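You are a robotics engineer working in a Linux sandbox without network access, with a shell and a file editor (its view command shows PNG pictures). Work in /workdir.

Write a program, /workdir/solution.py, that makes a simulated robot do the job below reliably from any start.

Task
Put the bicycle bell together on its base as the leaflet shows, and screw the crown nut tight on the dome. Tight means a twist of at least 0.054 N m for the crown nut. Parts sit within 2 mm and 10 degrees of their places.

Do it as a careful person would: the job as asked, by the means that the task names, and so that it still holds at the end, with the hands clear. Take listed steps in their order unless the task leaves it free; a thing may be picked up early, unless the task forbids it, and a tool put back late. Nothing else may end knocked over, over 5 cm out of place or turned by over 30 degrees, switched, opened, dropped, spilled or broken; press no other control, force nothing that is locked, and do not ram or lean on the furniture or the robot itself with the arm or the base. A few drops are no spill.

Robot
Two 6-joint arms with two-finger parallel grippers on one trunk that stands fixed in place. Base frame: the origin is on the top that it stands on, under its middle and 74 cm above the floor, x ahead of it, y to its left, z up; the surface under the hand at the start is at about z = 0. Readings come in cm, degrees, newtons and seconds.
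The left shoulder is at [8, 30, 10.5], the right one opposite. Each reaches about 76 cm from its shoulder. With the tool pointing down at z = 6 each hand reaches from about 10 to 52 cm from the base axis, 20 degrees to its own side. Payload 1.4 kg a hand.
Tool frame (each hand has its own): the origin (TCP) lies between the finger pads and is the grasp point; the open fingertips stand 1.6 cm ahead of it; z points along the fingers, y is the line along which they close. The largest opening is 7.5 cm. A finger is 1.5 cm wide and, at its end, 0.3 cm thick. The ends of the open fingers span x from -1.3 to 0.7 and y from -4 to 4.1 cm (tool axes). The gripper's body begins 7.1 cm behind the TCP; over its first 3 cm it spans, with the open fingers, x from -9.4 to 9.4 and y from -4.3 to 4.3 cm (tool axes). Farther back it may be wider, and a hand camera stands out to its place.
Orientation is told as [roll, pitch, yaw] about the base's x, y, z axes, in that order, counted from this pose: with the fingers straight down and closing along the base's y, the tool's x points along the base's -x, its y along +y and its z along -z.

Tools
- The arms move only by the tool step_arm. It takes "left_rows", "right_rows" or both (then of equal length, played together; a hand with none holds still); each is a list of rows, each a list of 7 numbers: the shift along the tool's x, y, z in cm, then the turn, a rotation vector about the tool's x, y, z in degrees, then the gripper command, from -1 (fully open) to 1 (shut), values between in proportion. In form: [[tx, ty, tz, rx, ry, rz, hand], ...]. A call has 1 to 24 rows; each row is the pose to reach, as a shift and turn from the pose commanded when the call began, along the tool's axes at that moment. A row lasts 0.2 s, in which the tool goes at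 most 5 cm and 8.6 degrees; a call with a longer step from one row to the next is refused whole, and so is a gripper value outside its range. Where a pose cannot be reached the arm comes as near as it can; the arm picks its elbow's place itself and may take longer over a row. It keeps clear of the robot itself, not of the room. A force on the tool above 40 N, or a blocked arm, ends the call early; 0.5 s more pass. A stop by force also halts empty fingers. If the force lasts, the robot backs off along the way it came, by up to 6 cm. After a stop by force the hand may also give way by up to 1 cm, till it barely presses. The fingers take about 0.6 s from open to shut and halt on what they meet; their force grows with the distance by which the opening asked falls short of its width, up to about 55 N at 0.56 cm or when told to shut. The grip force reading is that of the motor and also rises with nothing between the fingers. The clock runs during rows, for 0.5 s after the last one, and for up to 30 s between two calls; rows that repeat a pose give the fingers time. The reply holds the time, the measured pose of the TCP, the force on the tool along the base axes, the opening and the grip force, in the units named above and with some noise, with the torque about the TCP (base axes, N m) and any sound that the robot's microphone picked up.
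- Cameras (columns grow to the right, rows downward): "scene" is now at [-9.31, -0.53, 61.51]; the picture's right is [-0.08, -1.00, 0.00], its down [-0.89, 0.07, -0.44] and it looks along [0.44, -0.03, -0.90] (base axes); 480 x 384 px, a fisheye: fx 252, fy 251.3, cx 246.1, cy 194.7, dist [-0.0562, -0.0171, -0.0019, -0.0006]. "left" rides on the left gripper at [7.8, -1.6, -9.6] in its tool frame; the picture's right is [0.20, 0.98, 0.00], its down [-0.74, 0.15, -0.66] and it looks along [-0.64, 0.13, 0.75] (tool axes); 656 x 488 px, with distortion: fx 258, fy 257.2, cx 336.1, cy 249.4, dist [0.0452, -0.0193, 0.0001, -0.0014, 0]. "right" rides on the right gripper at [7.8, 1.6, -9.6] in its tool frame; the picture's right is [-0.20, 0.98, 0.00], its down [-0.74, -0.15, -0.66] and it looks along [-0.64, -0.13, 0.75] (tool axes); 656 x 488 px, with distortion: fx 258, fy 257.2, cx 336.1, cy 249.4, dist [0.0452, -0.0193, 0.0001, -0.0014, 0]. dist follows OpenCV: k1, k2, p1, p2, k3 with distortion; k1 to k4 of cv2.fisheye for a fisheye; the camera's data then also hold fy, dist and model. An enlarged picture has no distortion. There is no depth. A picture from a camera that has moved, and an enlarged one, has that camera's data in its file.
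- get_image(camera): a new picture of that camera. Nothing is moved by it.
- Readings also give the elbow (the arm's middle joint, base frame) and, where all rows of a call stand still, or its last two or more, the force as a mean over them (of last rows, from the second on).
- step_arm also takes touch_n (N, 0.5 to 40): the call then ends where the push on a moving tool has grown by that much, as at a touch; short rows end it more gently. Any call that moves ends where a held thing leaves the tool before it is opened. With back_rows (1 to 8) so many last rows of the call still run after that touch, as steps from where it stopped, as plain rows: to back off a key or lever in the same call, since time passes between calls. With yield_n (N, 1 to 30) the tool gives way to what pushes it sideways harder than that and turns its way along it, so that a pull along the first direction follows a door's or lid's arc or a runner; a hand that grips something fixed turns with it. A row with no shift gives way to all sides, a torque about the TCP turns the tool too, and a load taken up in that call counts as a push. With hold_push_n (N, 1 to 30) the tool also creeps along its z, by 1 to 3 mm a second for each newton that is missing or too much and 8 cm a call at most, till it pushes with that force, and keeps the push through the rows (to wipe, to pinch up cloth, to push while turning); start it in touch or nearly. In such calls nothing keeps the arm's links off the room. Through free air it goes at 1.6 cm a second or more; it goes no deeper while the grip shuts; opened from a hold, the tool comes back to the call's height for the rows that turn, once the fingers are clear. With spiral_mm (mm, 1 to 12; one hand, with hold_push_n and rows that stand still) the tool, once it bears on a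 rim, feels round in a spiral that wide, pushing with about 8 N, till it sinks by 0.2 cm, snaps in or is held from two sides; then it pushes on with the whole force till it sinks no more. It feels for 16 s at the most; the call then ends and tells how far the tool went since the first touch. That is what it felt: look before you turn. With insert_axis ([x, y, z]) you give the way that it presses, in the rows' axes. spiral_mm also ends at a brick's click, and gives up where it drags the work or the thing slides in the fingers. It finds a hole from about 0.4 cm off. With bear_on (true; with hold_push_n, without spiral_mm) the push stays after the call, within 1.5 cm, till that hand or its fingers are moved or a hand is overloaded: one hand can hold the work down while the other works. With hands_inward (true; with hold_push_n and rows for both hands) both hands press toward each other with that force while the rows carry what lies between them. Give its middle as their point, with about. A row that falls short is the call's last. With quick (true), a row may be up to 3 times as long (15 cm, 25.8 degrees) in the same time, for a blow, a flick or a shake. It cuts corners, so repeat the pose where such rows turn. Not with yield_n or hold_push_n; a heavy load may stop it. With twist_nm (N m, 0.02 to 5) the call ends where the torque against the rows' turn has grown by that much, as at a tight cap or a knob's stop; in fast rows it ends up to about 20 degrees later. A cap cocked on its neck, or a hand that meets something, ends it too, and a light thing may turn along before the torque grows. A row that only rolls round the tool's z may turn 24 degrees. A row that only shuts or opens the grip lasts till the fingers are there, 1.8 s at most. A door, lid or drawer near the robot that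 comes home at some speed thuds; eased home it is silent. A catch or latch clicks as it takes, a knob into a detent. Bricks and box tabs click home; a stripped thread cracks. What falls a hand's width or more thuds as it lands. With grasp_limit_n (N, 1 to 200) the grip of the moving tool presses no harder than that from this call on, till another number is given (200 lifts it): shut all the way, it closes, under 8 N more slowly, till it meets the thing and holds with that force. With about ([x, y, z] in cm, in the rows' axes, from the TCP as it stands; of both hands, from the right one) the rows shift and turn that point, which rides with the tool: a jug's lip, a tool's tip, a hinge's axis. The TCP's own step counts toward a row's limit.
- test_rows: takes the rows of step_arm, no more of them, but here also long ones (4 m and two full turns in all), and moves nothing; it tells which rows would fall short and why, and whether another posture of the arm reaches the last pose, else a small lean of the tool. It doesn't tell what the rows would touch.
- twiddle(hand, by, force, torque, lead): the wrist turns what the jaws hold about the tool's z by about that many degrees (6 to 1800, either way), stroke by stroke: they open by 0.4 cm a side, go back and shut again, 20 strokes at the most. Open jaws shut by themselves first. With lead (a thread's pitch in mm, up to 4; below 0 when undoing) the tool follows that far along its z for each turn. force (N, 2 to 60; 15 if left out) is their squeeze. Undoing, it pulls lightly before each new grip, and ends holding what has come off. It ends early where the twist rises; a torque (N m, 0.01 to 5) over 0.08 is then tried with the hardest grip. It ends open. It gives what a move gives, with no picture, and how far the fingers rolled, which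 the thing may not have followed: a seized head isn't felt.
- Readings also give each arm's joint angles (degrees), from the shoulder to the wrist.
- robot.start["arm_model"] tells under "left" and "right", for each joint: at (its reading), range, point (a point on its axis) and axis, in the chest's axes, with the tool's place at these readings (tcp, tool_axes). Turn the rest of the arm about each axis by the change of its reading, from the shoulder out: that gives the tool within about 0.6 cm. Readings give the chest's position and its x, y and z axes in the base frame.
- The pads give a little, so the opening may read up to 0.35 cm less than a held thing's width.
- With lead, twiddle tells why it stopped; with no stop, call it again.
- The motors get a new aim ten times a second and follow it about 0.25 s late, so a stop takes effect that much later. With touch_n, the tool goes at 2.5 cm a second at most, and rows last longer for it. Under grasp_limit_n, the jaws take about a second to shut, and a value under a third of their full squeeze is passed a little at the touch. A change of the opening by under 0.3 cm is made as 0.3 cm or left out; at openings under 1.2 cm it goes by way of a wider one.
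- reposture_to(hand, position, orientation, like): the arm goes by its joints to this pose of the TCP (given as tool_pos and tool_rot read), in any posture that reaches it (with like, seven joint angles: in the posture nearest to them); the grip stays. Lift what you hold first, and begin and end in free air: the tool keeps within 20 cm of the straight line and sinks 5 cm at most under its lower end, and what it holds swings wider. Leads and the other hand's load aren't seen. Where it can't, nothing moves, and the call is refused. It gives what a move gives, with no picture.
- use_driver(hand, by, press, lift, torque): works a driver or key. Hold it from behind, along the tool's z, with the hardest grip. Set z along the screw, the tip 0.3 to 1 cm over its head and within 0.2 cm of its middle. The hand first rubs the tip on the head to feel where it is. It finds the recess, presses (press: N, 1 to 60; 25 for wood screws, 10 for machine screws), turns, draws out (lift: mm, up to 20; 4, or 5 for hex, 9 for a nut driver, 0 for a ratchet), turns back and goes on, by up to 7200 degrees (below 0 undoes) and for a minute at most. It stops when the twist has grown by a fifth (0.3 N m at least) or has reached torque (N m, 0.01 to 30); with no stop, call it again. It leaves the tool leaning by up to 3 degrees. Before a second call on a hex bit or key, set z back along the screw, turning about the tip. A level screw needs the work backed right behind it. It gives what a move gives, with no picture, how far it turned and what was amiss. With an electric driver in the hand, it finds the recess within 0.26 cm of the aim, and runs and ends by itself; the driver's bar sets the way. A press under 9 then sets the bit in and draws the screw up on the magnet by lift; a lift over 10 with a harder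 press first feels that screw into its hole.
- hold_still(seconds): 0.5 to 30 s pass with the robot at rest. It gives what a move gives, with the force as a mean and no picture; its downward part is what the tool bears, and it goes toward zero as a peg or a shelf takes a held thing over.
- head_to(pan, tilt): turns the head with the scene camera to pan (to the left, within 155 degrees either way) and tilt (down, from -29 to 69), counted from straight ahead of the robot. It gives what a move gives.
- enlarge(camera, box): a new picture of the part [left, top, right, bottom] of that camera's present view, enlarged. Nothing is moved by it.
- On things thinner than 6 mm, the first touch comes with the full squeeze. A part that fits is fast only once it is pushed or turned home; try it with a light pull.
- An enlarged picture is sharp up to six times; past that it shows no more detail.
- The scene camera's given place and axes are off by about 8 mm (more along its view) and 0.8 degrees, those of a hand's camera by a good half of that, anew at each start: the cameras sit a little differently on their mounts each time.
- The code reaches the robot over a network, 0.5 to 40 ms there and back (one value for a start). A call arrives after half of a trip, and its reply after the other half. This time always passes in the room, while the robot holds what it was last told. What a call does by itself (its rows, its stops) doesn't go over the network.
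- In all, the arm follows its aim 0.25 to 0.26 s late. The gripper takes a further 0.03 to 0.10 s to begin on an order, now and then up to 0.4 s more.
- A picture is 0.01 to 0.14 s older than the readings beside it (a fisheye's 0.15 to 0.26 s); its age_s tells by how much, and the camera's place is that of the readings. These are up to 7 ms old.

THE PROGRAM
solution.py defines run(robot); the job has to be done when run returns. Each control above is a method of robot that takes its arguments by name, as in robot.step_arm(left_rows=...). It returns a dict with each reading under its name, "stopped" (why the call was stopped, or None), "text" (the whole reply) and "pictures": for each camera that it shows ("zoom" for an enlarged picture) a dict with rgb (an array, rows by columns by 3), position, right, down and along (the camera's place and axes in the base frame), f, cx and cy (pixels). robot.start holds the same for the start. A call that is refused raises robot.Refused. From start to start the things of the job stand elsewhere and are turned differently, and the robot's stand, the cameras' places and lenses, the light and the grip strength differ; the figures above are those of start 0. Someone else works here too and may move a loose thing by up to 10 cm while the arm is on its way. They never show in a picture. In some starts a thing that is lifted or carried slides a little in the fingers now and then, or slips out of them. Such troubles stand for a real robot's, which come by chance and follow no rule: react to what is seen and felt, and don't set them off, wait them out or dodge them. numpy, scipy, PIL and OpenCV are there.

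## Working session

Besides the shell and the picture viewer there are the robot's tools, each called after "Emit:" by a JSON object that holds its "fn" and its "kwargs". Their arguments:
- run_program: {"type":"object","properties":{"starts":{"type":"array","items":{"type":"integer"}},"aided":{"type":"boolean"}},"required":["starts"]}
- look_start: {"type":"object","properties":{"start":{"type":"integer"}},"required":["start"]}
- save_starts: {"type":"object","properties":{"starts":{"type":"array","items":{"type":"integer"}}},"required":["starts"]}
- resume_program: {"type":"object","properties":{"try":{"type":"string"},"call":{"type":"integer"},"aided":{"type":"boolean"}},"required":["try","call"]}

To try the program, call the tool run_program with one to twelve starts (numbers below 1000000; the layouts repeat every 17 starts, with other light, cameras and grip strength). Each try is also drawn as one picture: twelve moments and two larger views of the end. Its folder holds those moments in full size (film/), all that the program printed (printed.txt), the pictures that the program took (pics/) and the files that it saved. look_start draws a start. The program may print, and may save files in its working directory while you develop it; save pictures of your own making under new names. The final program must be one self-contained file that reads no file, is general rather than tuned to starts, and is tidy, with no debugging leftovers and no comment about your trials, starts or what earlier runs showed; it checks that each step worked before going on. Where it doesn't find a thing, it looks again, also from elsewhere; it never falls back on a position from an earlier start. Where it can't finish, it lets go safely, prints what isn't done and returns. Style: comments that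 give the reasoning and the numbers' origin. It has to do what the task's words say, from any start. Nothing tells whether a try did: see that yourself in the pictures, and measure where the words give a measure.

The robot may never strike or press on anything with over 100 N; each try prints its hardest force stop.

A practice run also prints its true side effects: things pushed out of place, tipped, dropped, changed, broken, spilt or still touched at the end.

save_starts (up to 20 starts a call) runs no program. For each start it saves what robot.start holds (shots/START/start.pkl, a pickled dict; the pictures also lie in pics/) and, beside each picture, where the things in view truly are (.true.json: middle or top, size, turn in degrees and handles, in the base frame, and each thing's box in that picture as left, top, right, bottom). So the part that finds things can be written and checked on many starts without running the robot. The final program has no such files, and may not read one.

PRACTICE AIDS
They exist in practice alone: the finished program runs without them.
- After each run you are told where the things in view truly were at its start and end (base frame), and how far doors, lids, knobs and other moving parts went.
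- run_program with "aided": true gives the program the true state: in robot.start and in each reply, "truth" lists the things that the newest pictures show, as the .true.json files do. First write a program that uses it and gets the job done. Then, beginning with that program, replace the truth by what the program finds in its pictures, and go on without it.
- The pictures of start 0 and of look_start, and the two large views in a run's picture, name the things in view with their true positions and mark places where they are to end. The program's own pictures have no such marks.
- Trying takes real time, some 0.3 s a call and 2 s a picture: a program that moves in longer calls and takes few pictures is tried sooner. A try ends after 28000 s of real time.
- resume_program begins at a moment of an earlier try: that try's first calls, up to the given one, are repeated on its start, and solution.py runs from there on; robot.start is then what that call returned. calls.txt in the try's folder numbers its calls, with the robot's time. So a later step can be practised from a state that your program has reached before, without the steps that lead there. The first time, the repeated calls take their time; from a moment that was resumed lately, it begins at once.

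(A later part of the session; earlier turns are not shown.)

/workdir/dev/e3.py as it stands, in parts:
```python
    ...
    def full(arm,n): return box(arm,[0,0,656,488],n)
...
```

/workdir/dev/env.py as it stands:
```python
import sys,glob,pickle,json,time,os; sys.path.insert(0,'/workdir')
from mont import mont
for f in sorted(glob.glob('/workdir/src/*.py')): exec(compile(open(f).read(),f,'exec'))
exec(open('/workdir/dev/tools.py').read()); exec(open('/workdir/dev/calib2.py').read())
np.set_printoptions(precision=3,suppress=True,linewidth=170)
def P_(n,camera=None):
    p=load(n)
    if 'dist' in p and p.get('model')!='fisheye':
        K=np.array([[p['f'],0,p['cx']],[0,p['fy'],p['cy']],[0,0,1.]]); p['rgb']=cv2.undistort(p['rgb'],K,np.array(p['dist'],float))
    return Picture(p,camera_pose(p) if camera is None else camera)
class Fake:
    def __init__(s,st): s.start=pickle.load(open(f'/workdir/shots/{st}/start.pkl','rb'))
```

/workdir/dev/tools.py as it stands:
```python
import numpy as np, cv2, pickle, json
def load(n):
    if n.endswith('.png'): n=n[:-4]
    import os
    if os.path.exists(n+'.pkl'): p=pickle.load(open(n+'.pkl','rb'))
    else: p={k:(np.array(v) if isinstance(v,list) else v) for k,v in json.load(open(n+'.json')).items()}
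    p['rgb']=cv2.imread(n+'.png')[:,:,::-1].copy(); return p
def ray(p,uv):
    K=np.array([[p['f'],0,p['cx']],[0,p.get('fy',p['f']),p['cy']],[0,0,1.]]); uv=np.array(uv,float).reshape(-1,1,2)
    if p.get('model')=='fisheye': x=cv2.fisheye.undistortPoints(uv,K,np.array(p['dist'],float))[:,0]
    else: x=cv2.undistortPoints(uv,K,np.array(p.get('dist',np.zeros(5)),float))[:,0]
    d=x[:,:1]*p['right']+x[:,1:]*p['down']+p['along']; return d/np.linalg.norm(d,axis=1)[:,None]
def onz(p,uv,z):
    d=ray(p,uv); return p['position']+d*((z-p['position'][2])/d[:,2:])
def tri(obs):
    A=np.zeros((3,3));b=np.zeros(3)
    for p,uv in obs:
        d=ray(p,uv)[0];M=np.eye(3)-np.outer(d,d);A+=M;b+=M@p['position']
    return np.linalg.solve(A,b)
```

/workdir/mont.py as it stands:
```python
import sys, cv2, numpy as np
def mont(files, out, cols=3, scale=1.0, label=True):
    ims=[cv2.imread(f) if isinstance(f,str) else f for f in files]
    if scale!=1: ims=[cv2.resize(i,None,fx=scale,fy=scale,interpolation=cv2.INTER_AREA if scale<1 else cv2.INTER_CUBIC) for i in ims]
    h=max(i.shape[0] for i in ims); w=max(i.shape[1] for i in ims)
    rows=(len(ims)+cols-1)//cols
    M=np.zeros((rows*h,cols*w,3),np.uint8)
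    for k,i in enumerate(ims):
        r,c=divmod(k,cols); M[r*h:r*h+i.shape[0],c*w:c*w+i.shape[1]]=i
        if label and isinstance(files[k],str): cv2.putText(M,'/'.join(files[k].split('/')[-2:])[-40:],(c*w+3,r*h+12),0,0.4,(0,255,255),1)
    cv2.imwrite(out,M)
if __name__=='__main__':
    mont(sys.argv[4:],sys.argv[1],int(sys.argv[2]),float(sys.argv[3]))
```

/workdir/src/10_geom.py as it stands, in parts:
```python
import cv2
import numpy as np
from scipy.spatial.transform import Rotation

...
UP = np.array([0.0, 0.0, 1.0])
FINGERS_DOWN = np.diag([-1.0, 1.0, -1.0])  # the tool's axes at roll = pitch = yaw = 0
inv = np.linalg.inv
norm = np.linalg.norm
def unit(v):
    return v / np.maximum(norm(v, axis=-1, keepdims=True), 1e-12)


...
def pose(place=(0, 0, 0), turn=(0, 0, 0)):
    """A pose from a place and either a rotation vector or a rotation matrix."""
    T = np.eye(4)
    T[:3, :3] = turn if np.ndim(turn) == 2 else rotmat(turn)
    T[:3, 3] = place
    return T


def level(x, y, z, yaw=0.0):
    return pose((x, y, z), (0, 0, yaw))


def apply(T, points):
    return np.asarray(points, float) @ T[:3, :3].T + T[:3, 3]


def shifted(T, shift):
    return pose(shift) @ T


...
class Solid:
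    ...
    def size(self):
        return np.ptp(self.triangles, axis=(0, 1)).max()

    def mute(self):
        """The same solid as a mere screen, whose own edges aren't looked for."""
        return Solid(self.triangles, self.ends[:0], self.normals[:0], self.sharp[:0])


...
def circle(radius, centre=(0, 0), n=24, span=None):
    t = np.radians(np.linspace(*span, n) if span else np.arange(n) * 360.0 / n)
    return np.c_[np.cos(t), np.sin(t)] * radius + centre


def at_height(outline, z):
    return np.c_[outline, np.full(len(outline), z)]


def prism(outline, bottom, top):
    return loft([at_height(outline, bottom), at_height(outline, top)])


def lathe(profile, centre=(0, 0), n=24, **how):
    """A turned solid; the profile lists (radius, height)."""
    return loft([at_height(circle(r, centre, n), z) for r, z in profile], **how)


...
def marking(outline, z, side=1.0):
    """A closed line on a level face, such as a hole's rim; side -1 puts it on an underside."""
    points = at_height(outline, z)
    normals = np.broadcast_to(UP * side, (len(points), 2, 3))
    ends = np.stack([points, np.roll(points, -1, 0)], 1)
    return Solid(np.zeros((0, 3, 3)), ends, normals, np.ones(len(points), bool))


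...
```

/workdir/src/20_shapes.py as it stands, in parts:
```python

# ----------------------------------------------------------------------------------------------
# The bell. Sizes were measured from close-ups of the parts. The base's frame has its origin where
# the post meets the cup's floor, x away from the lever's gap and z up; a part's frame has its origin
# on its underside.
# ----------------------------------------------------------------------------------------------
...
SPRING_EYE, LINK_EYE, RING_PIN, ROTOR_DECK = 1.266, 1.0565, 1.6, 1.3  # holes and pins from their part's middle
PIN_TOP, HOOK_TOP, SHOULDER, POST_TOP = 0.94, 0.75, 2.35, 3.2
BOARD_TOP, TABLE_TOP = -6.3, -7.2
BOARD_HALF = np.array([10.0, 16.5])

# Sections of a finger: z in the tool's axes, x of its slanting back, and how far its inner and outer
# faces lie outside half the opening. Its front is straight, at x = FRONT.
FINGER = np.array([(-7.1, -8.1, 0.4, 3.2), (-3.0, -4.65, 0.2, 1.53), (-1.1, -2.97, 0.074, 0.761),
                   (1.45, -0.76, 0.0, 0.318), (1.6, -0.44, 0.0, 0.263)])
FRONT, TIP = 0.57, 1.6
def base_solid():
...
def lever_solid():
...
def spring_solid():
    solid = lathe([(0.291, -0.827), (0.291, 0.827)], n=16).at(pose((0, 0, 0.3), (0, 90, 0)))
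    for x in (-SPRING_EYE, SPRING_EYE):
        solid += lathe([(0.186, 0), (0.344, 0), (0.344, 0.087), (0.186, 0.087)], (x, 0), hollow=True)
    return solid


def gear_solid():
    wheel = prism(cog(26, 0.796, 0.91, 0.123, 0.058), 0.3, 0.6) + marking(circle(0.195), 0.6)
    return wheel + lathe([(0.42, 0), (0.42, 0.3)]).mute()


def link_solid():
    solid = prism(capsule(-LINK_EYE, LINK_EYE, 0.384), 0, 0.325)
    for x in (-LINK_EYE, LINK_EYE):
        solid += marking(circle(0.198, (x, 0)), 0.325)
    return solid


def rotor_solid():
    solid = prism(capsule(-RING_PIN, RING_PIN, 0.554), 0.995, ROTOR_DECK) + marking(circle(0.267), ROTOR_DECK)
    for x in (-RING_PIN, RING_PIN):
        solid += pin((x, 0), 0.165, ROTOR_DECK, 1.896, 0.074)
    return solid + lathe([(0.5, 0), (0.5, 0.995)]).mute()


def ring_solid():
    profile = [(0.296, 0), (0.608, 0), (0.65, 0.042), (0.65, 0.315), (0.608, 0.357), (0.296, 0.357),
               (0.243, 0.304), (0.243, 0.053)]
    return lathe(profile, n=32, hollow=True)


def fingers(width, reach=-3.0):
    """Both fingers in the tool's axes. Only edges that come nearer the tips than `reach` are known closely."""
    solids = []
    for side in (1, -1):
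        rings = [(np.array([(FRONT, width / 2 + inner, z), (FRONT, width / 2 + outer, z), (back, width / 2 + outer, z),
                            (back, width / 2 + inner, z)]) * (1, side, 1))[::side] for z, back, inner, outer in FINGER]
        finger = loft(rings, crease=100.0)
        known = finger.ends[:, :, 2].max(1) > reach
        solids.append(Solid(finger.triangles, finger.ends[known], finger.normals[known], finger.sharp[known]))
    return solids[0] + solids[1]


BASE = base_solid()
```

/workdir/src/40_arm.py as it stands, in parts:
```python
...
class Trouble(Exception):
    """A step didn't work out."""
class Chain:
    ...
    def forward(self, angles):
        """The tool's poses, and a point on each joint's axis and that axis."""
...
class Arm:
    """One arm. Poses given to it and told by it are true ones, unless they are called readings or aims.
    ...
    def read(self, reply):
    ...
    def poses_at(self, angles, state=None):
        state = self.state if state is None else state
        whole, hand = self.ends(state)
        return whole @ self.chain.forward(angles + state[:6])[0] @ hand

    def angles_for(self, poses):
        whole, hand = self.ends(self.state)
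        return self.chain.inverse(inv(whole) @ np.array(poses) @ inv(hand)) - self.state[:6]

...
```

View /workdir/pics/m.png

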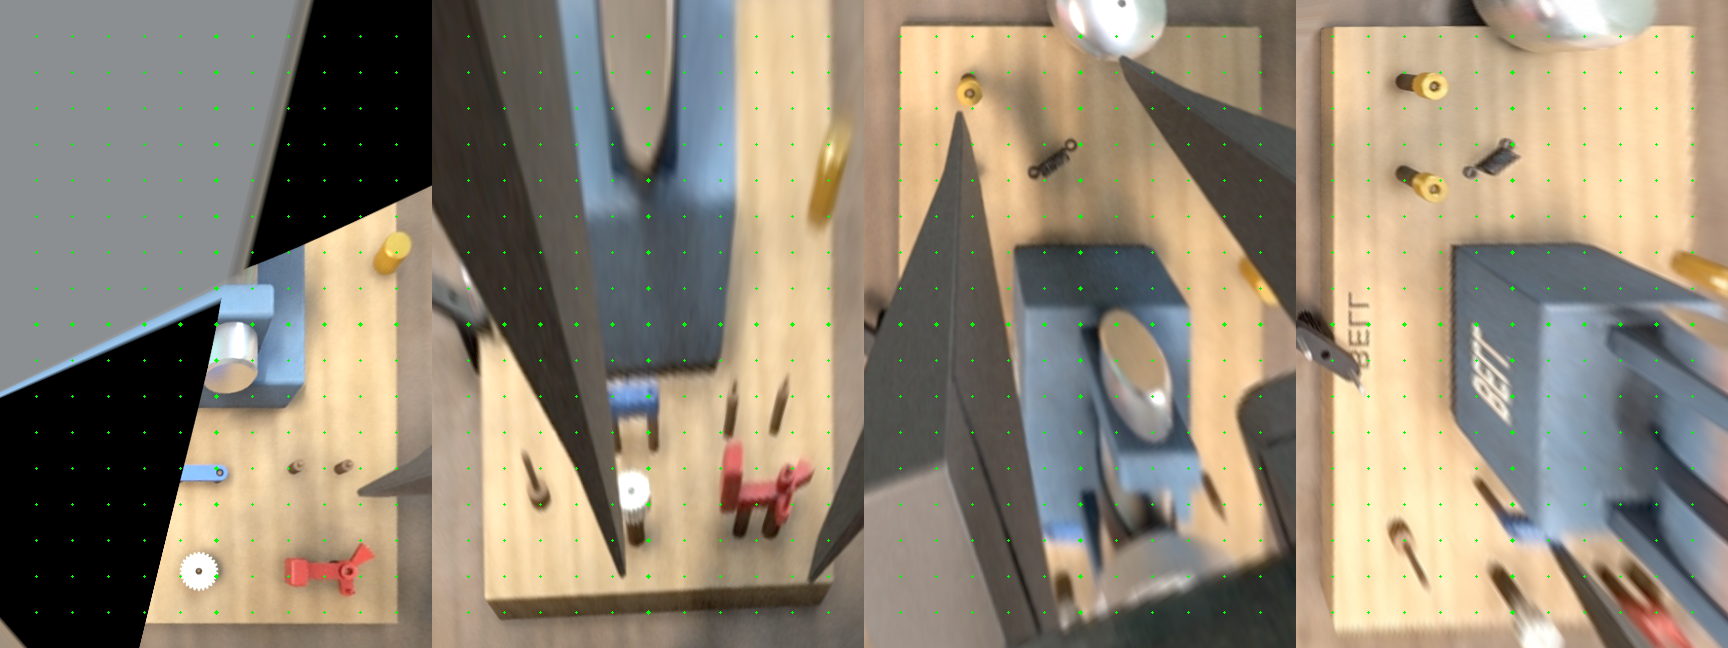

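```bash
cd /workdir && python3 - <<'EOF'
s=open('src/20_shapes.py').read()
s=s.replace('''def fingers(width''','''def dome_solid():
    slope = np.radians(np.linspace(0, 86, 12))
    cap = zip(2.9 * np.cos(slope) ** 0.604, 0.88 + 1.257 * np.sin(slope) ** 1.03)
    return lathe([(2.9, 0), *cap], n=40) + marking(circle(0.221), 2.139)


def nut_solid():
    return lathe([(0.67, 0), (0.71, 0.04), (0.71, 0.937), (0.647, 1.0)], n=32)


def board_solid():
    """The board in the base's frame, with the pegs on which the kit's parts are laid out."""
    solid = prism(BOARD_HALF * np.array([(1, 1), (-1, 1), (-1, -1), (1, -1)]), TABLE_TOP, BOARD_TOP)
    for x, y, radius, top in PEGS:
        solid += lathe([(radius, BOARD_TOP), (radius, BOARD_TOP + top)], (x, y), 10).mute()
    return solid


def fingers(width''')
s=s.replace('''
# Sections of a finger''','''PEGS = [(-6.2, -8.5, 0.4, 0.8), (-6.2, -13.5, 0.4, 0.8), (-2.05, 8.5, 0.25, 0.8), (0.05, 8.5, 0.25, 0.8),
        (-1.0, 13.5, 0.35, 0.6), (6.9, 13.5, 0.35, 0.8), (5.1, 13.5, 0.3, 0.8), (4.3, 8.0, 0.25, 1.1),
        (6.9, 8.0, 0.25, 1.1), (-6.2, 11.0, 0.45, 1.1)]  # x, y, radius, height

# Sections of a finger''')
s=s.replace("BASE = base_solid()","BASE, BOARD = base_solid(), board_solid()")
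open('src/20_shapes.py','w').write(s)
s=open('src/10_geom.py').read()
s=s.replace('''    def mute(self):''','''    def dots(self, spacing):
        """Points all over the surface, about that far apart."""
        sides = norm(self.triangles - np.roll(self.triangles, 1, 1), axis=2).max(1)
        splits, dots = np.ceil(sides / spacing + 1e-6).astype(int), []
        for n in np.unique(splits):
            shares = np.array([(i, j, n - i - j) for i in range(n + 1) for j in range(n + 1 - i)]) / n
            dots.append((shares @ self.triangles[splits == n]).reshape(-1, 3))
        return thinned(np.concatenate(dots), spacing)

    def mute(self):''')
s=s.replace('''

# ----------------------------------------------------------------------------------------------
# Solids''','''

def hand_pose(place, yaw=0.0, pitch=0.0, roll=0.0):
    """A pose of the tool; at pitch below 0 the fingers point away from the camera's side."""
    return pose(place, Rotation.from_euler("xyz", (roll, pitch, yaw), degrees=True).as_matrix() @ FINGERS_DOWN)


def thinned(points, spacing):
    """One point from each cube of that size: the highest."""
    points = points[np.argsort(-points[:, 2])]
    cubes = np.floor(points / spacing).astype(np.int64) @ np.array([1, 1 << 20, 1 << 40])
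    return points[np.unique(cubes, return_index=True)[1]]


# ----------------------------------------------------------------------------------------------
# Solids''',1)
open('src/10_geom.py','w').write(s)
EOF
cat > src/25_parts.py <<'EOF'


class Part:
    """A part, and the ways to hold it and to put it in.

    spins: how many turns about its z leave it looking the same.
    holds: (point between the pads, yaw of the hand, width, rolls of the hand) in the part's frame.
    depths: how far the fingertips may pass that point, the best one first.
    holes: where its holes lie. rise: how far above its seat it meets the pins' tops.
    drop: how far above its seat it is let go, so that the fingertips stay off what lies below.
    """

    def __init__(self, name, solid, spins, holds, depths, holes, rise, drop):
        self.name, self.solid, self.rise, self.drop = name, solid, rise, drop
        self.holes = at_height(np.array(holes, float), 0.0)
        self.spins = np.array([level(0, 0, 0, 360.0 * k / spins) for k in range(spins)])
        self.dots = solid.dots(0.1 if solid.size() < 5 else 0.25)
        self.grips, self.widths, self.flaws = [], [], []
        for rank, (point, yaw, width, rolls) in enumerate(holds):
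            for roll, depth, pitch in product(rolls, depths, range(-180, 180, 5)):
                # The flat end of a finger has its middle 0.06 from the TCP.
                self.grips.append(hand_pose(point, yaw, pitch, roll) @ pose((-0.06, 0, depth - TIP)))
                self.widths.append(width)
                self.flaws.append(0.1 * rank + 0.02 * abs(roll) + 2.0 * (depths[0] - depth))
        self.grips, self.widths, self.flaws = np.array(self.grips), np.array(self.widths), np.array(self.flaws)

    def nearest_spin(self, T, like):
        """The pose that looks like T and is turned the least from `like`."""
        options = T @ self.spins
        return options[np.einsum("nij,ij->n", options[:, :3, :3], like[:3, :3]).argmax()]


def kit():
    """The parts in the leaflet's order."""
    centre, rolls = [(0, 0)], (0, 8, -8, 16, -16)
    return [
        Part("thumb lever", lever_solid(), 1, [((-2.645, 0, 0.5), yaw, 1.4, [0]) for yaw in (0, 180)],
             (0.38, 0.2), centre, PIN_TOP, 0.08),
        Part("lever spring", spring_solid(), 2, [((x, 0, 0.3), 0, 0.58, rolls) for x in (0, 0.3, -0.3, 0.6, -0.6)],
             (0.18, 0.12), [(-SPRING_EYE, 0), (SPRING_EYE, 0)], HOOK_TOP - 0.255, 0.08),
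        Part("double gear", gear_solid(), 26, [((0, 0, 0.45), 0, 1.8, [0])], (0.2, 0.12), centre, PIN_TOP, 0.12),
        Part("keeper link", link_solid(), 2, [((0, 0, 0.16), 90, 2.88, [0])], (0.2, 0.12),
             [(-LINK_EYE, 0), (LINK_EYE, 0)], PIN_TOP - 0.6, 0.12),
        Part("rotor arm", rotor_solid(), 2, [((0, 0, 1.15), 0, 1.11, [0]), ((0, 0, 1.15), 90, 4.31, [0])],
             (0.3, 0.15), centre, POST_TOP, 0.2),
        *[Part(name, ring_solid(), 24, [((0, 0, 0.18), 0, 1.3, [0])], (0.22, 0.12), centre, 0.6, 0.15)
          for name in ("first striker ring", "second striker ring")],
        Part("bell dome", dome_solid(), 24, [((0, 0, 0.55), 0, 5.8, [0])], (0.38, 0.25), centre, POST_TOP - SHOULDER, 0.1),
        Part("crown nut", nut_solid(), 24, [((0, 0, 0.55), 0, 1.42, [0])], (0.38, 0.25), centre, 0.77, 0.5),
    ]
EOF
sed -i 's/^import cv2$/from itertools import product\n\nimport cv2/' src/10_geom.py
cat > src/50_room.py <<'EOF'


# ----------------------------------------------------------------------------------------------
# What stands in the way, and how far a hand keeps from it.
# ----------------------------------------------------------------------------------------------

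# The gripper's body with its camera, in the tool's axes: the given size, and 1.2 cm more to the sides.
BODY_LOW, BODY_HIGH = np.array([-9.4, -5.5, -15.0]), np.array([10.0, 5.5, -7.1])
ARM_RADIUS = 5.0


def outside(*beyond):
    """The distance from a convex body, given how far a point lies beyond each of its faces."""
    beyond = np.stack(beyond)
    return np.sqrt((np.maximum(beyond, 0) ** 2).sum(0)) + np.minimum(beyond.max(0), 0)


def box_gap(points, low, high):
    return outside(*np.moveaxis(np.maximum(low - points, points - high), -1, 0))


def hand_gap(points, narrow, wide):
    """The distance of points, in the tool's axes, from a hand whose fingers move between two openings."""
    x, y, z = np.moveaxis(points, -1, 0)
    back, inner, outer = (np.interp(z, FINGER[:, 0], FINGER[:, k]) for k in (1, 2, 3))
    # The fingers' ends are said to reach x = 0.7; the factors allow for the slant of the back and outer faces.
    finger = outside(z - TIP, FINGER[0, 0] - z, x - 0.7, 0.75 * (back - x), narrow / 2 + inner - np.abs(y),
                     0.95 * (np.abs(y) - wide / 2 - outer))
    return np.minimum(finger, box_gap(points, BODY_LOW, BODY_HIGH))


def in_axes_of(poses, points):
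    return ((points - poses[:, None, :3, 3]) @ poses[:, :3, :3]).astype(np.float32)


class Room:
    """The things around the hands, each as a cloud of points."""

    def __init__(self):
        # The mast of the head stands on the origin and leans back; its foot is a disc of 5 cm radius.
        self.clouds = {"mast": lathe([(5.5, 0), (5.5, 1.5), (3.0, 1.5), (3.0, 30)]).dots(1.0)}
        self.board = None

    def floor(self, points):
        """The height of the board or the table under each point."""
        on_board = (np.abs(apply(inv(self.board), points)[..., :2]) < BOARD_HALF).all(-1)
        return np.where(on_board, BOARD_TOP - TABLE_TOP, 0.0)

    def cloud(self, without=None):
        return np.concatenate([points for name, points in self.clouds.items() if name != without])

    def headroom(self, tools, wide):
        """How far the hand's lowest corner is above the floor, for each pose."""
        wide = np.broadcast_to(wide, len(tools))[:, None]
        ends = [(x, side * np.r_[y, 0.5], z) for z, back, _, y in FINGER[-3:] for x in (back, FRONT) for side in (1, -1)]
        corners = np.array([(x, y[0], z) for x, y, z in ends] + list(product(*zip(BODY_LOW, BODY_HIGH))))
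        opening = np.array([(0, y[1], 0) for _, y, _ in ends] + [(0, 0, 0)] * 8)
        corners = (corners + wide[..., None] * opening) @ tools[:, :3, :3].swapaxes(1, 2) + tools[:, None, :3, 3]
        return (corners[..., 2] - self.floor(corners)).min(1)

    def gaps(self, tools, narrow, wide, without=None):
        """For poses that lie close together, how far the fingers keep from all things; the body keeps 1 cm more."""
        points = self.cloud(without)
        tips = apply(pose(), tools[:, :3, 3] + TIP * tools[:, :3, 2])
        far = norm(points - tips.mean(0), axis=1)
        points = points[points[:, 2] > tips[:, 2].min() - 1.0], far[points[:, 2] > tips[:, 2].min() - 1.0]
        points = np.concatenate([points[0][points[1] < 4.5], thinned(points[0][points[1] < 24], 0.8)])
        narrow, wide = (np.broadcast_to(w, len(tools))[:, None].astype(np.float32) for w in (narrow, wide))
        gaps = []
        for k in range(0, len(tools), 100):
            seen = in_axes_of(tools[k:k + 100], points)
            gap = hand_gap(seen, narrow[k:k + 100], wide[k:k + 100]) - np.clip(-0.25 * (seen[..., 2] + 3), 0, 1)
            gaps.append(gap.min(1, initial=9.0))
        return np.concatenate(gaps)

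    def arm_gaps(self, arm, angles):
        """How far the forearm and wrist keep from all things, for each set of joint angles."""
        joints = arm.chain.forward(angles)[1]
        spots = np.concatenate([joints[:, 2:5], (joints[:, 2:3] + joints[:, 3:4]) / 2], 1)
        return cKDTree(thinned(self.cloud(), 1.5)).query(spots)[0].min(1) - ARM_RADIUS

    def path_gap(self, arm, corners, load=None):
        """The least distance of hand, load and arm from all things, along straight lines in joint angles."""
        angles = np.concatenate([np.linspace(a, b, int(np.abs(b - a).max() / 1.0) + 3)
                                 for a, b in zip(corners, corners[1:])])
        tools = arm.poses_at(angles)
        points = thinned(self.cloud(load and load[0].name), 0.5)
        seen = in_axes_of(tools, points[points[:, 2] > tools[:, 2, 3].min() - 6])
        gaps = np.minimum(hand_gap(seen, arm.width, max(arm.width, arm.opening)).min(1, initial=9.0),
                          np.minimum(self.headroom(tools, arm.width), self.arm_gaps(arm, angles)))
        if load:
            part, held = load
            gaps = np.minimum(gaps, box_gap(apply(inv(held), seen), part.dots.min(0), part.dots.max(0)).min(1, initial=9.0))
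        # Where the path begins or ends close to something, it only has to come no closer.
        way = np.r_[0, np.cumsum(norm(np.diff(tools[:, :3, 3], axis=0), axis=1))]
        wanted = np.minimum(1.2, np.minimum(gaps[0] - 0.15 + 0.2 * way, gaps[-1] - 0.15 + 0.2 * (way[-1] - way)))
        return (gaps - wanted).min()
EOF
sed -i 's/^from scipy.spatial.transform import Rotation$/from scipy.spatial import cKDTree\nfrom scipy.spatial.transform import Rotation/' src/10_geom.py
python3 - <<'EOF'
s=open('/workdir/src/50_room.py').read()
a=s.index("        wide = np.broadcast_to(wide, len(tools))[:, None]\n"); b=s.index("        return (corners[..., 2] - self.floor")
s=s[:a]+'''        ends = np.array([(x, y * side, z) for z, back, _, y in FINGER[-3:] for x in (back, FRONT) for side in (1, -1)])
        ends = ends + np.broadcast_to(wide, len(tools))[:, None, None] * np.sign(ends) * (0, 0.5, 0)
        body = np.broadcast_to(list(product(*zip(BODY_LOW, BODY_HIGH + UP))), (len(tools), 8, 3))
        corners = np.concatenate([ends, body], 1) @ tools[:, :3, :3].swapaxes(1, 2) + tools[:, None, :3, 3]
'''+s[b:]
a=s.index("        points = self.cloud(without)\n"); b=s.index("        narrow, wide = (np")
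s=s[:a]+'''        points, tips = self.cloud(without), tools[:, :3, 3] + TIP * tools[:, :3, 2]
        points = points[points[:, 2] > tips[:, 2].min() - 1.0]
        far = norm(points - tips.mean(0), axis=1)
        points = np.concatenate([points[far < 4.5], thinned(points[far < 24], 0.8)])
'''+s[b:]
open('/workdir/src/50_room.py','w').write(s)
EOF
cat > src/55_plan.py <<'EOF'


# ----------------------------------------------------------------------------------------------
# Choosing a hand, a grip and a way.
# ----------------------------------------------------------------------------------------------

TAKE_PLAY, RELEASE_PLAY = 0.9, 0.4  # how much wider than the part the fingers are before and after holding it


class Plan:
    """A way to move a part: the arm, its grip in the part's frame, and the part's poses before and after."""

    def __init__(self, arm, grip, width, start, goal, merit):
        self.arm, self.grip, self.width, self.start, self.goal, self.merit = arm, grip, width, start, goal, merit


def rate_grips(room, arm, part, T, usable, play, lift):
    """How good each usable grip is, in each spin of the part at pose T; -inf where it can't be had.

    The hand has to reach that pose and one `lift` above it.
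    """
    merits = np.full((len(part.grips), len(part.spins)), -np.inf)
    tools = (T @ part.spins)[None] @ part.grips[:, None]
    grip, spin = np.nonzero(usable[:, None] & (-tools[..., 2, 2] > np.cos(np.radians(43))))
    if not len(grip):
        return merits
    tools, widths = tools[grip, spin], part.widths[grip]
    angles = arm.angles_for(tools)
    leeway = np.minimum(arm.chain.leeway(angles), arm.chain.leeway(arm.angles_for(shifted(tools, UP * lift))))
    good = (leeway > 2.0) & (room.headroom(tools, widths + play) > 0.05)
    if not good.any():
        return merits
    grip, spin, tools, widths, angles, leeway = (a[good] for a in (grip, spin, tools, widths, angles, leeway))
    # The fingertips may come close to what lies below them, but should keep off what lies beside them.
    low, beside, above = (room.gaps(shifted(tools, UP * h), widths, widths + play, part.name) for h in (0, 0.25, 1.2))
    beside = np.minimum(beside, above)
    lean = np.degrees(np.arccos(np.clip(-tools[:, 2, 2], -1, 1)))
    merit = 4.0 * np.minimum(beside, 0.25) + 0.04 * np.minimum(leeway, 12) - 0.015 * lean
    merits[grip, spin] = np.where((low > 0.02) & (beside > 0.04) & (room.arm_gaps(arm, angles) > 0), merit, -np.inf)
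    return merits


def plan_move(room, arms, part, start, goal, lift, usable=None):
    """The best way to take the part from one pose to another with one grip, or None."""
    plans = []
    for arm in arms:
        taking = rate_grips(room, arm, part, start, np.ones(len(part.grips), bool) if usable is None else usable,
                            TAKE_PLAY, 1.5)
        putting = rate_grips(room, arm, part, goal, taking.max(1) > -np.inf, RELEASE_PLAY, lift)
        merits = taking.max(1) + putting.max(1) - part.flaws
        k = merits.argmax()
        if merits[k] > -np.inf:
            plans.append(Plan(arm, part.grips[k], part.widths[k], start @ part.spins[taking[k].argmax()],
                              goal @ part.spins[putting[k].argmax()], merits[k]))
    return max(plans, key=lambda plan: plan.merit, default=None)


def within_reach(arm, T):
    """Joint angles for the pose, leaning the fingers outward about their tips as far as the wrist's limit asks."""
    tip = apply(T, TIP * UP)
    axis = unit(np.cross(tip - arm.chain.points[0], UP))
    angles = arm.angles_for([pose(tip, axis * lean) @ pose(-tip) @ T for lean in np.arange(0, 40, 1.5)])
    good = arm.chain.leeway(angles) > 1.0
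    if not good.any():
        raise Trouble(f"the {arm.side} hand can't reach {np.round(tip, 1)}")
    return angles[good.argmax()]


def raised(arm, angles, height):
    """The posture with the shoulder turned up until the TCP is at that height; that never hits the wrist's limit."""
    options = angles - np.outer(np.arange(0, 60, 1.0), np.eye(6)[1])
    high = arm.poses_at(options)[:, 2, 3] >= height
    return options[high.argmax() if high.any() else -1]


def find_way(room, arm, goal, load=None):
    """Corners, in joint angles, of a free way to the goal posture: straight, or over the things between."""
    here, ways = arm.angles, [[goal]]
    for height in (7, 10, 13, 16, 19, 23):
        ends = [within_reach(arm, shifted(T, UP * np.clip(height - T[2, 3], 0, 7))) for T in arm.poses_at([here, goal])]
        ways.append([ends[0], raised(arm, ends[0], height), raised(arm, ends[1], height), ends[1], goal])
        for way in ways[-2:] if height == 7 else ways[-1:]:
            if room.path_gap(arm, [here] + way, load) > 0:
                return way
    raise Trouble(f"the {arm.side} hand has no free way")
EOF
cat > dev/t2.py <<'EOF'
exec(open('/workdir/dev/env.py').read())
t=time.time(); parts=kit(); print('kit',time.time()-t,[len(p.dots) for p in parts],[len(p.grips) for p in parts])
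def rpy_of(T): return Rotation.from_matrix(T[:3,:3]@FINGERS_DOWN).as_euler('xyz',degrees=True).round(0)
for st in map(int,sys.argv[1:]):
    rb=Fake(st); arms=[Arm(rb,s) for s in('left','right')]; tr={}
    for c in('scene','left','right'):
        for x in json.load(open(f'shots/{st}/pics/000_{c}.true.json'))['things']: tr[x['name']]=x
    b=tr['bell base']['centre']; W=level(b[0],b[1],7.2); room=Room(); room.board=W
    d=BASE.dots(.12); room.clouds['base']=apply(W,np.r_[d[d[:,2]>-.3],thinned(d,.5)]); room.clouds['board']=apply(W,BOARD.dots(.3)); room.clouds['board']=room.clouds['board'][room.clouds['board'][:,2]>1]
    def tp(n,z): 
        x=tr.get(n); return None if x is None else level(x['centre'][0],x['centre'][1],x['centre'][2]-z,x['yaw'])
    starts=[W@level(6.9,13.5,-5.5),tp('lever spring',.3),W@level(-1,13.5,-5.7),W@level(-1,8.5,-5.5),tp('rotor arm',.95),W@level(-6.2,-8.5,-5.5),W@level(-6.2,-13.5,-5.5),tp('bell dome',1.07),tp('crown nut',.5)]
    goals=[level(-1.3,0,0),level(.05,1.2,.255,9.1),level(.3,-1.38,0),level(-.5,-.69,.6,-40.8),level(0,0,0,90),level(0,1.6,1.3),level(0,-1.6,1.3),level(0,0,.29),level(0,0,2.43)]
    print('start',st,b)
    for p,s,g in zip(parts,starts,goals):
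        if s is not None:
            t=time.time(); G=W@shifted(g,UP*p.drop); use=None if 'nut' not in p.name else p.grips[:,2,2]<-.999
            pl=plan_move(room,arms,p,s,G,p.rise-p.drop+.3,use)
            if pl is None: print('  ',p.name,'NONE',s[:3,3])
            else: print('  ',p.name,pl.arm.side,round(pl.merit,2),'pick',rpy_of(pl.start@pl.grip),'place',rpy_of(pl.goal@pl.grip),'tip',apply(pl.grip,(0.06,0,TIP)).round(2),pl.width,round(time.time()-t,1),'s')
        room.clouds[p.name]=apply(W@g,p.dots)
EOF
python3 dev/t2.py 0 4 5 7 8
```

```text
kit 0.13283967971801758 [1878, 484, 1138, 592, 1862, 448, 448, 1320, 916] [288, 3600, 144, 144, 288, 144, 144, 144, 144]
start 0 [33.0, -2.0, 5.7]
   thumb lever left 2.8 pick [ 0. -5.  0.] place [ 0. -5.  0.] tip [-2.61  0.    0.12] 1.4 0.1 s
   double gear right 2.78 pick [  0.   0. -55.] place [  0.   0. -69.] tip [0.   0.   0.25] 1.8 1.3 s
   keeper link NONE [32.   6.5  1.7]
   rotor arm left 2.51 pick [  0. -15.  34.] place [  0. -15. -90.] tip [0.08 0.   0.86] 1.11 0.1 s
   first striker ring left 2.85 pick [   0.    0. -165.] place [ 0.  0. 60.] tip [ 0.    0.   -0.04] 1.3 0.7 s
   second striker ring right 2.96 pick [0. 0. 0.] place [  0.   0. -60.] tip [ 0.    0.   -0.04] 1.3 0.7 s
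   bell dome right 2.96 pick [  0.   0. -92.] place [  0.   0. 150.] tip [0.   0.   0.17] 5.8 1.0 s
   crown nut right 2.78 pick [ 0.  0. 93.] place [  0.   0. -60.] tip [0.   0.   0.17] 1.42 0.1 s
start 4 [33.0, -2.0, 5.6]
   thumb lever left 2.8 pick [ 0. -5.  0.] place [ 0. -5.  0.] tip [-2.61  0.    0.12] 1.4 0.1 s
   lever spring NONE [41.7 17.   0. ]
   double gear right 2.78 pick [  0.   0. -55.] place [  0.   0. -69.] tip [0.   0.   0.25] 1.8 1.3 s
   keeper link NONE [32.   6.5  1.7]
   rotor arm right 2.55 pick [  0.  -5. -24.] place [ 0. -5. 90.] tip [0.03 0.   0.85] 1.11 0.1 s
   first striker ring left 2.85 pick [   0.    0. -165.] place [ 0.  0. 60.] tip [ 0.    0.   -0.04] 1.3 0.7 s
   second striker ring right 2.96 pick [0. 0. 0.] place [  0.   0. -60.] tip [ 0.    0.   -0.04] 1.3 0.8 s
   bell dome right 2.96 pick [  0.   0. -54.] place [  0.   0. 150.] tip [0.   0.   0.17] 5.8 1.3 s
   crown nut right 2.78 pick [ 0.  0. 45.] place [  0.   0. -60.] tip [0.   0.   0.17] 1.42 0.0 s
start 5 [33.0, -12.0, 5.7]
   thumb lever right 2.81 pick [ 0. -5.  0.] place [ 0. -5.  0.] tip [-2.61  0.    0.12] 1.4 0.1 s
   double gear right 2.96 pick [0. 0. 0.] place [ 0.  0. 97.] tip [0.   0.   0.25] 1.8 1.2 s
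   keeper link NONE [32.  -3.5  1.7]
   rotor arm right 2.5 pick [ 0.  0. 45.] place [ 0.  0. 90.] tip [0. 0. 1.] 1.11 0.1 s
   first striker ring right 2.96 pick [0. 0. 0.] place [ 0.  0. 90.] tip [ 0.    0.   -0.04] 1.3 0.6 s
   second striker ring right 2.96 pick [0. 0. 0.] place [ 0.  0. 90.] tip [ 0.    0.   -0.04] 1.3 0.5 s
   bell dome right 2.96 pick [ 0.  0. 55.] place [0. 0. 0.] tip [0.   0.   0.17] 5.8 0.9 s
   crown nut right 2.92 pick [  0.   0. -60.] place [  0.   0. -75.] tip [0.   0.   0.17] 1.42 0.1 s
start 7 [33.0, 8.0, 5.7]
   thumb lever left 2.96 pick [0. 0. 0.] place [0. 0. 0.] tip [-2.64  0.    0.12] 1.4 0.1 s
   lever spring left 1.76 pick [-0.  5. 67.] place [0. 5. 9.] tip [0.58 0.   0.12] 0.58 0.4 s
   double gear left 2.95 pick [0. 0. 0.] place [  0.   0. -97.] tip [0.   0.   0.25] 1.8 1.0 s
   keeper link left 2.5 pick [-0. 10. 90.] place [   0.   10. -131.] tip [-0.   -0.02  0.04] 2.88 0.1 s
   rotor arm left 2.73 pick [   0.   -5. -119.] place [  0.  -5. -90.] tip [0.03 0.   0.85] 1.11 0.1 s
   first striker ring left 2.96 pick [0. 0. 0.] place [ 0.  0. 60.] tip [ 0.    0.   -0.04] 1.3 0.7 s
   second striker ring left 2.95 pick [0. 0. 0.] place [   0.    0. -120.] tip [ 0.    0.   -0.04] 1.3 0.7 s
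   bell dome left 2.66 pick [  0. -10. -91.] place [  0. -10.   0.] tip [0.07 0.   0.18] 5.8 0.9 s
   crown nut left 2.65 pick [  0.   0. -60.] place [ 0.  0. 75.] tip [0.  0.  0.3] 1.42 0.0 s
start 8 [23.0, -12.0, 5.7]
   thumb lever right 2.96 pick [0. 0. 0.] place [0. 0. 0.] tip [-2.64  0.    0.12] 1.4 0.1 s
   double gear right 2.96 pick [0. 0. 0.] place [ 0.  0. 97.] tip [0.   0.   0.25] 1.8 1.3 s
   keeper link NONE [22.  -3.5  1.7]
   rotor arm right 2.27 pick [  0.  10. 153.] place [-0. 10. -0.] tip [-0.   -0.05  0.85] 4.31 0.1 s
   first striker ring right 2.96 pick [0. 0. 0.] place [ 0.  0. 60.] tip [ 0.    0.   -0.04] 1.3 0.7 s
   second striker ring right 2.96 pick [0. 0. 0.] place [ 0.  0. 90.] tip [ 0.    0.   -0.04] 1.3 0.7 s
   bell dome right 2.96 pick [ 0.  0. 77.] place [0. 0. 0.] tip [0.   0.   0.17] 5.8 1.3 s
```

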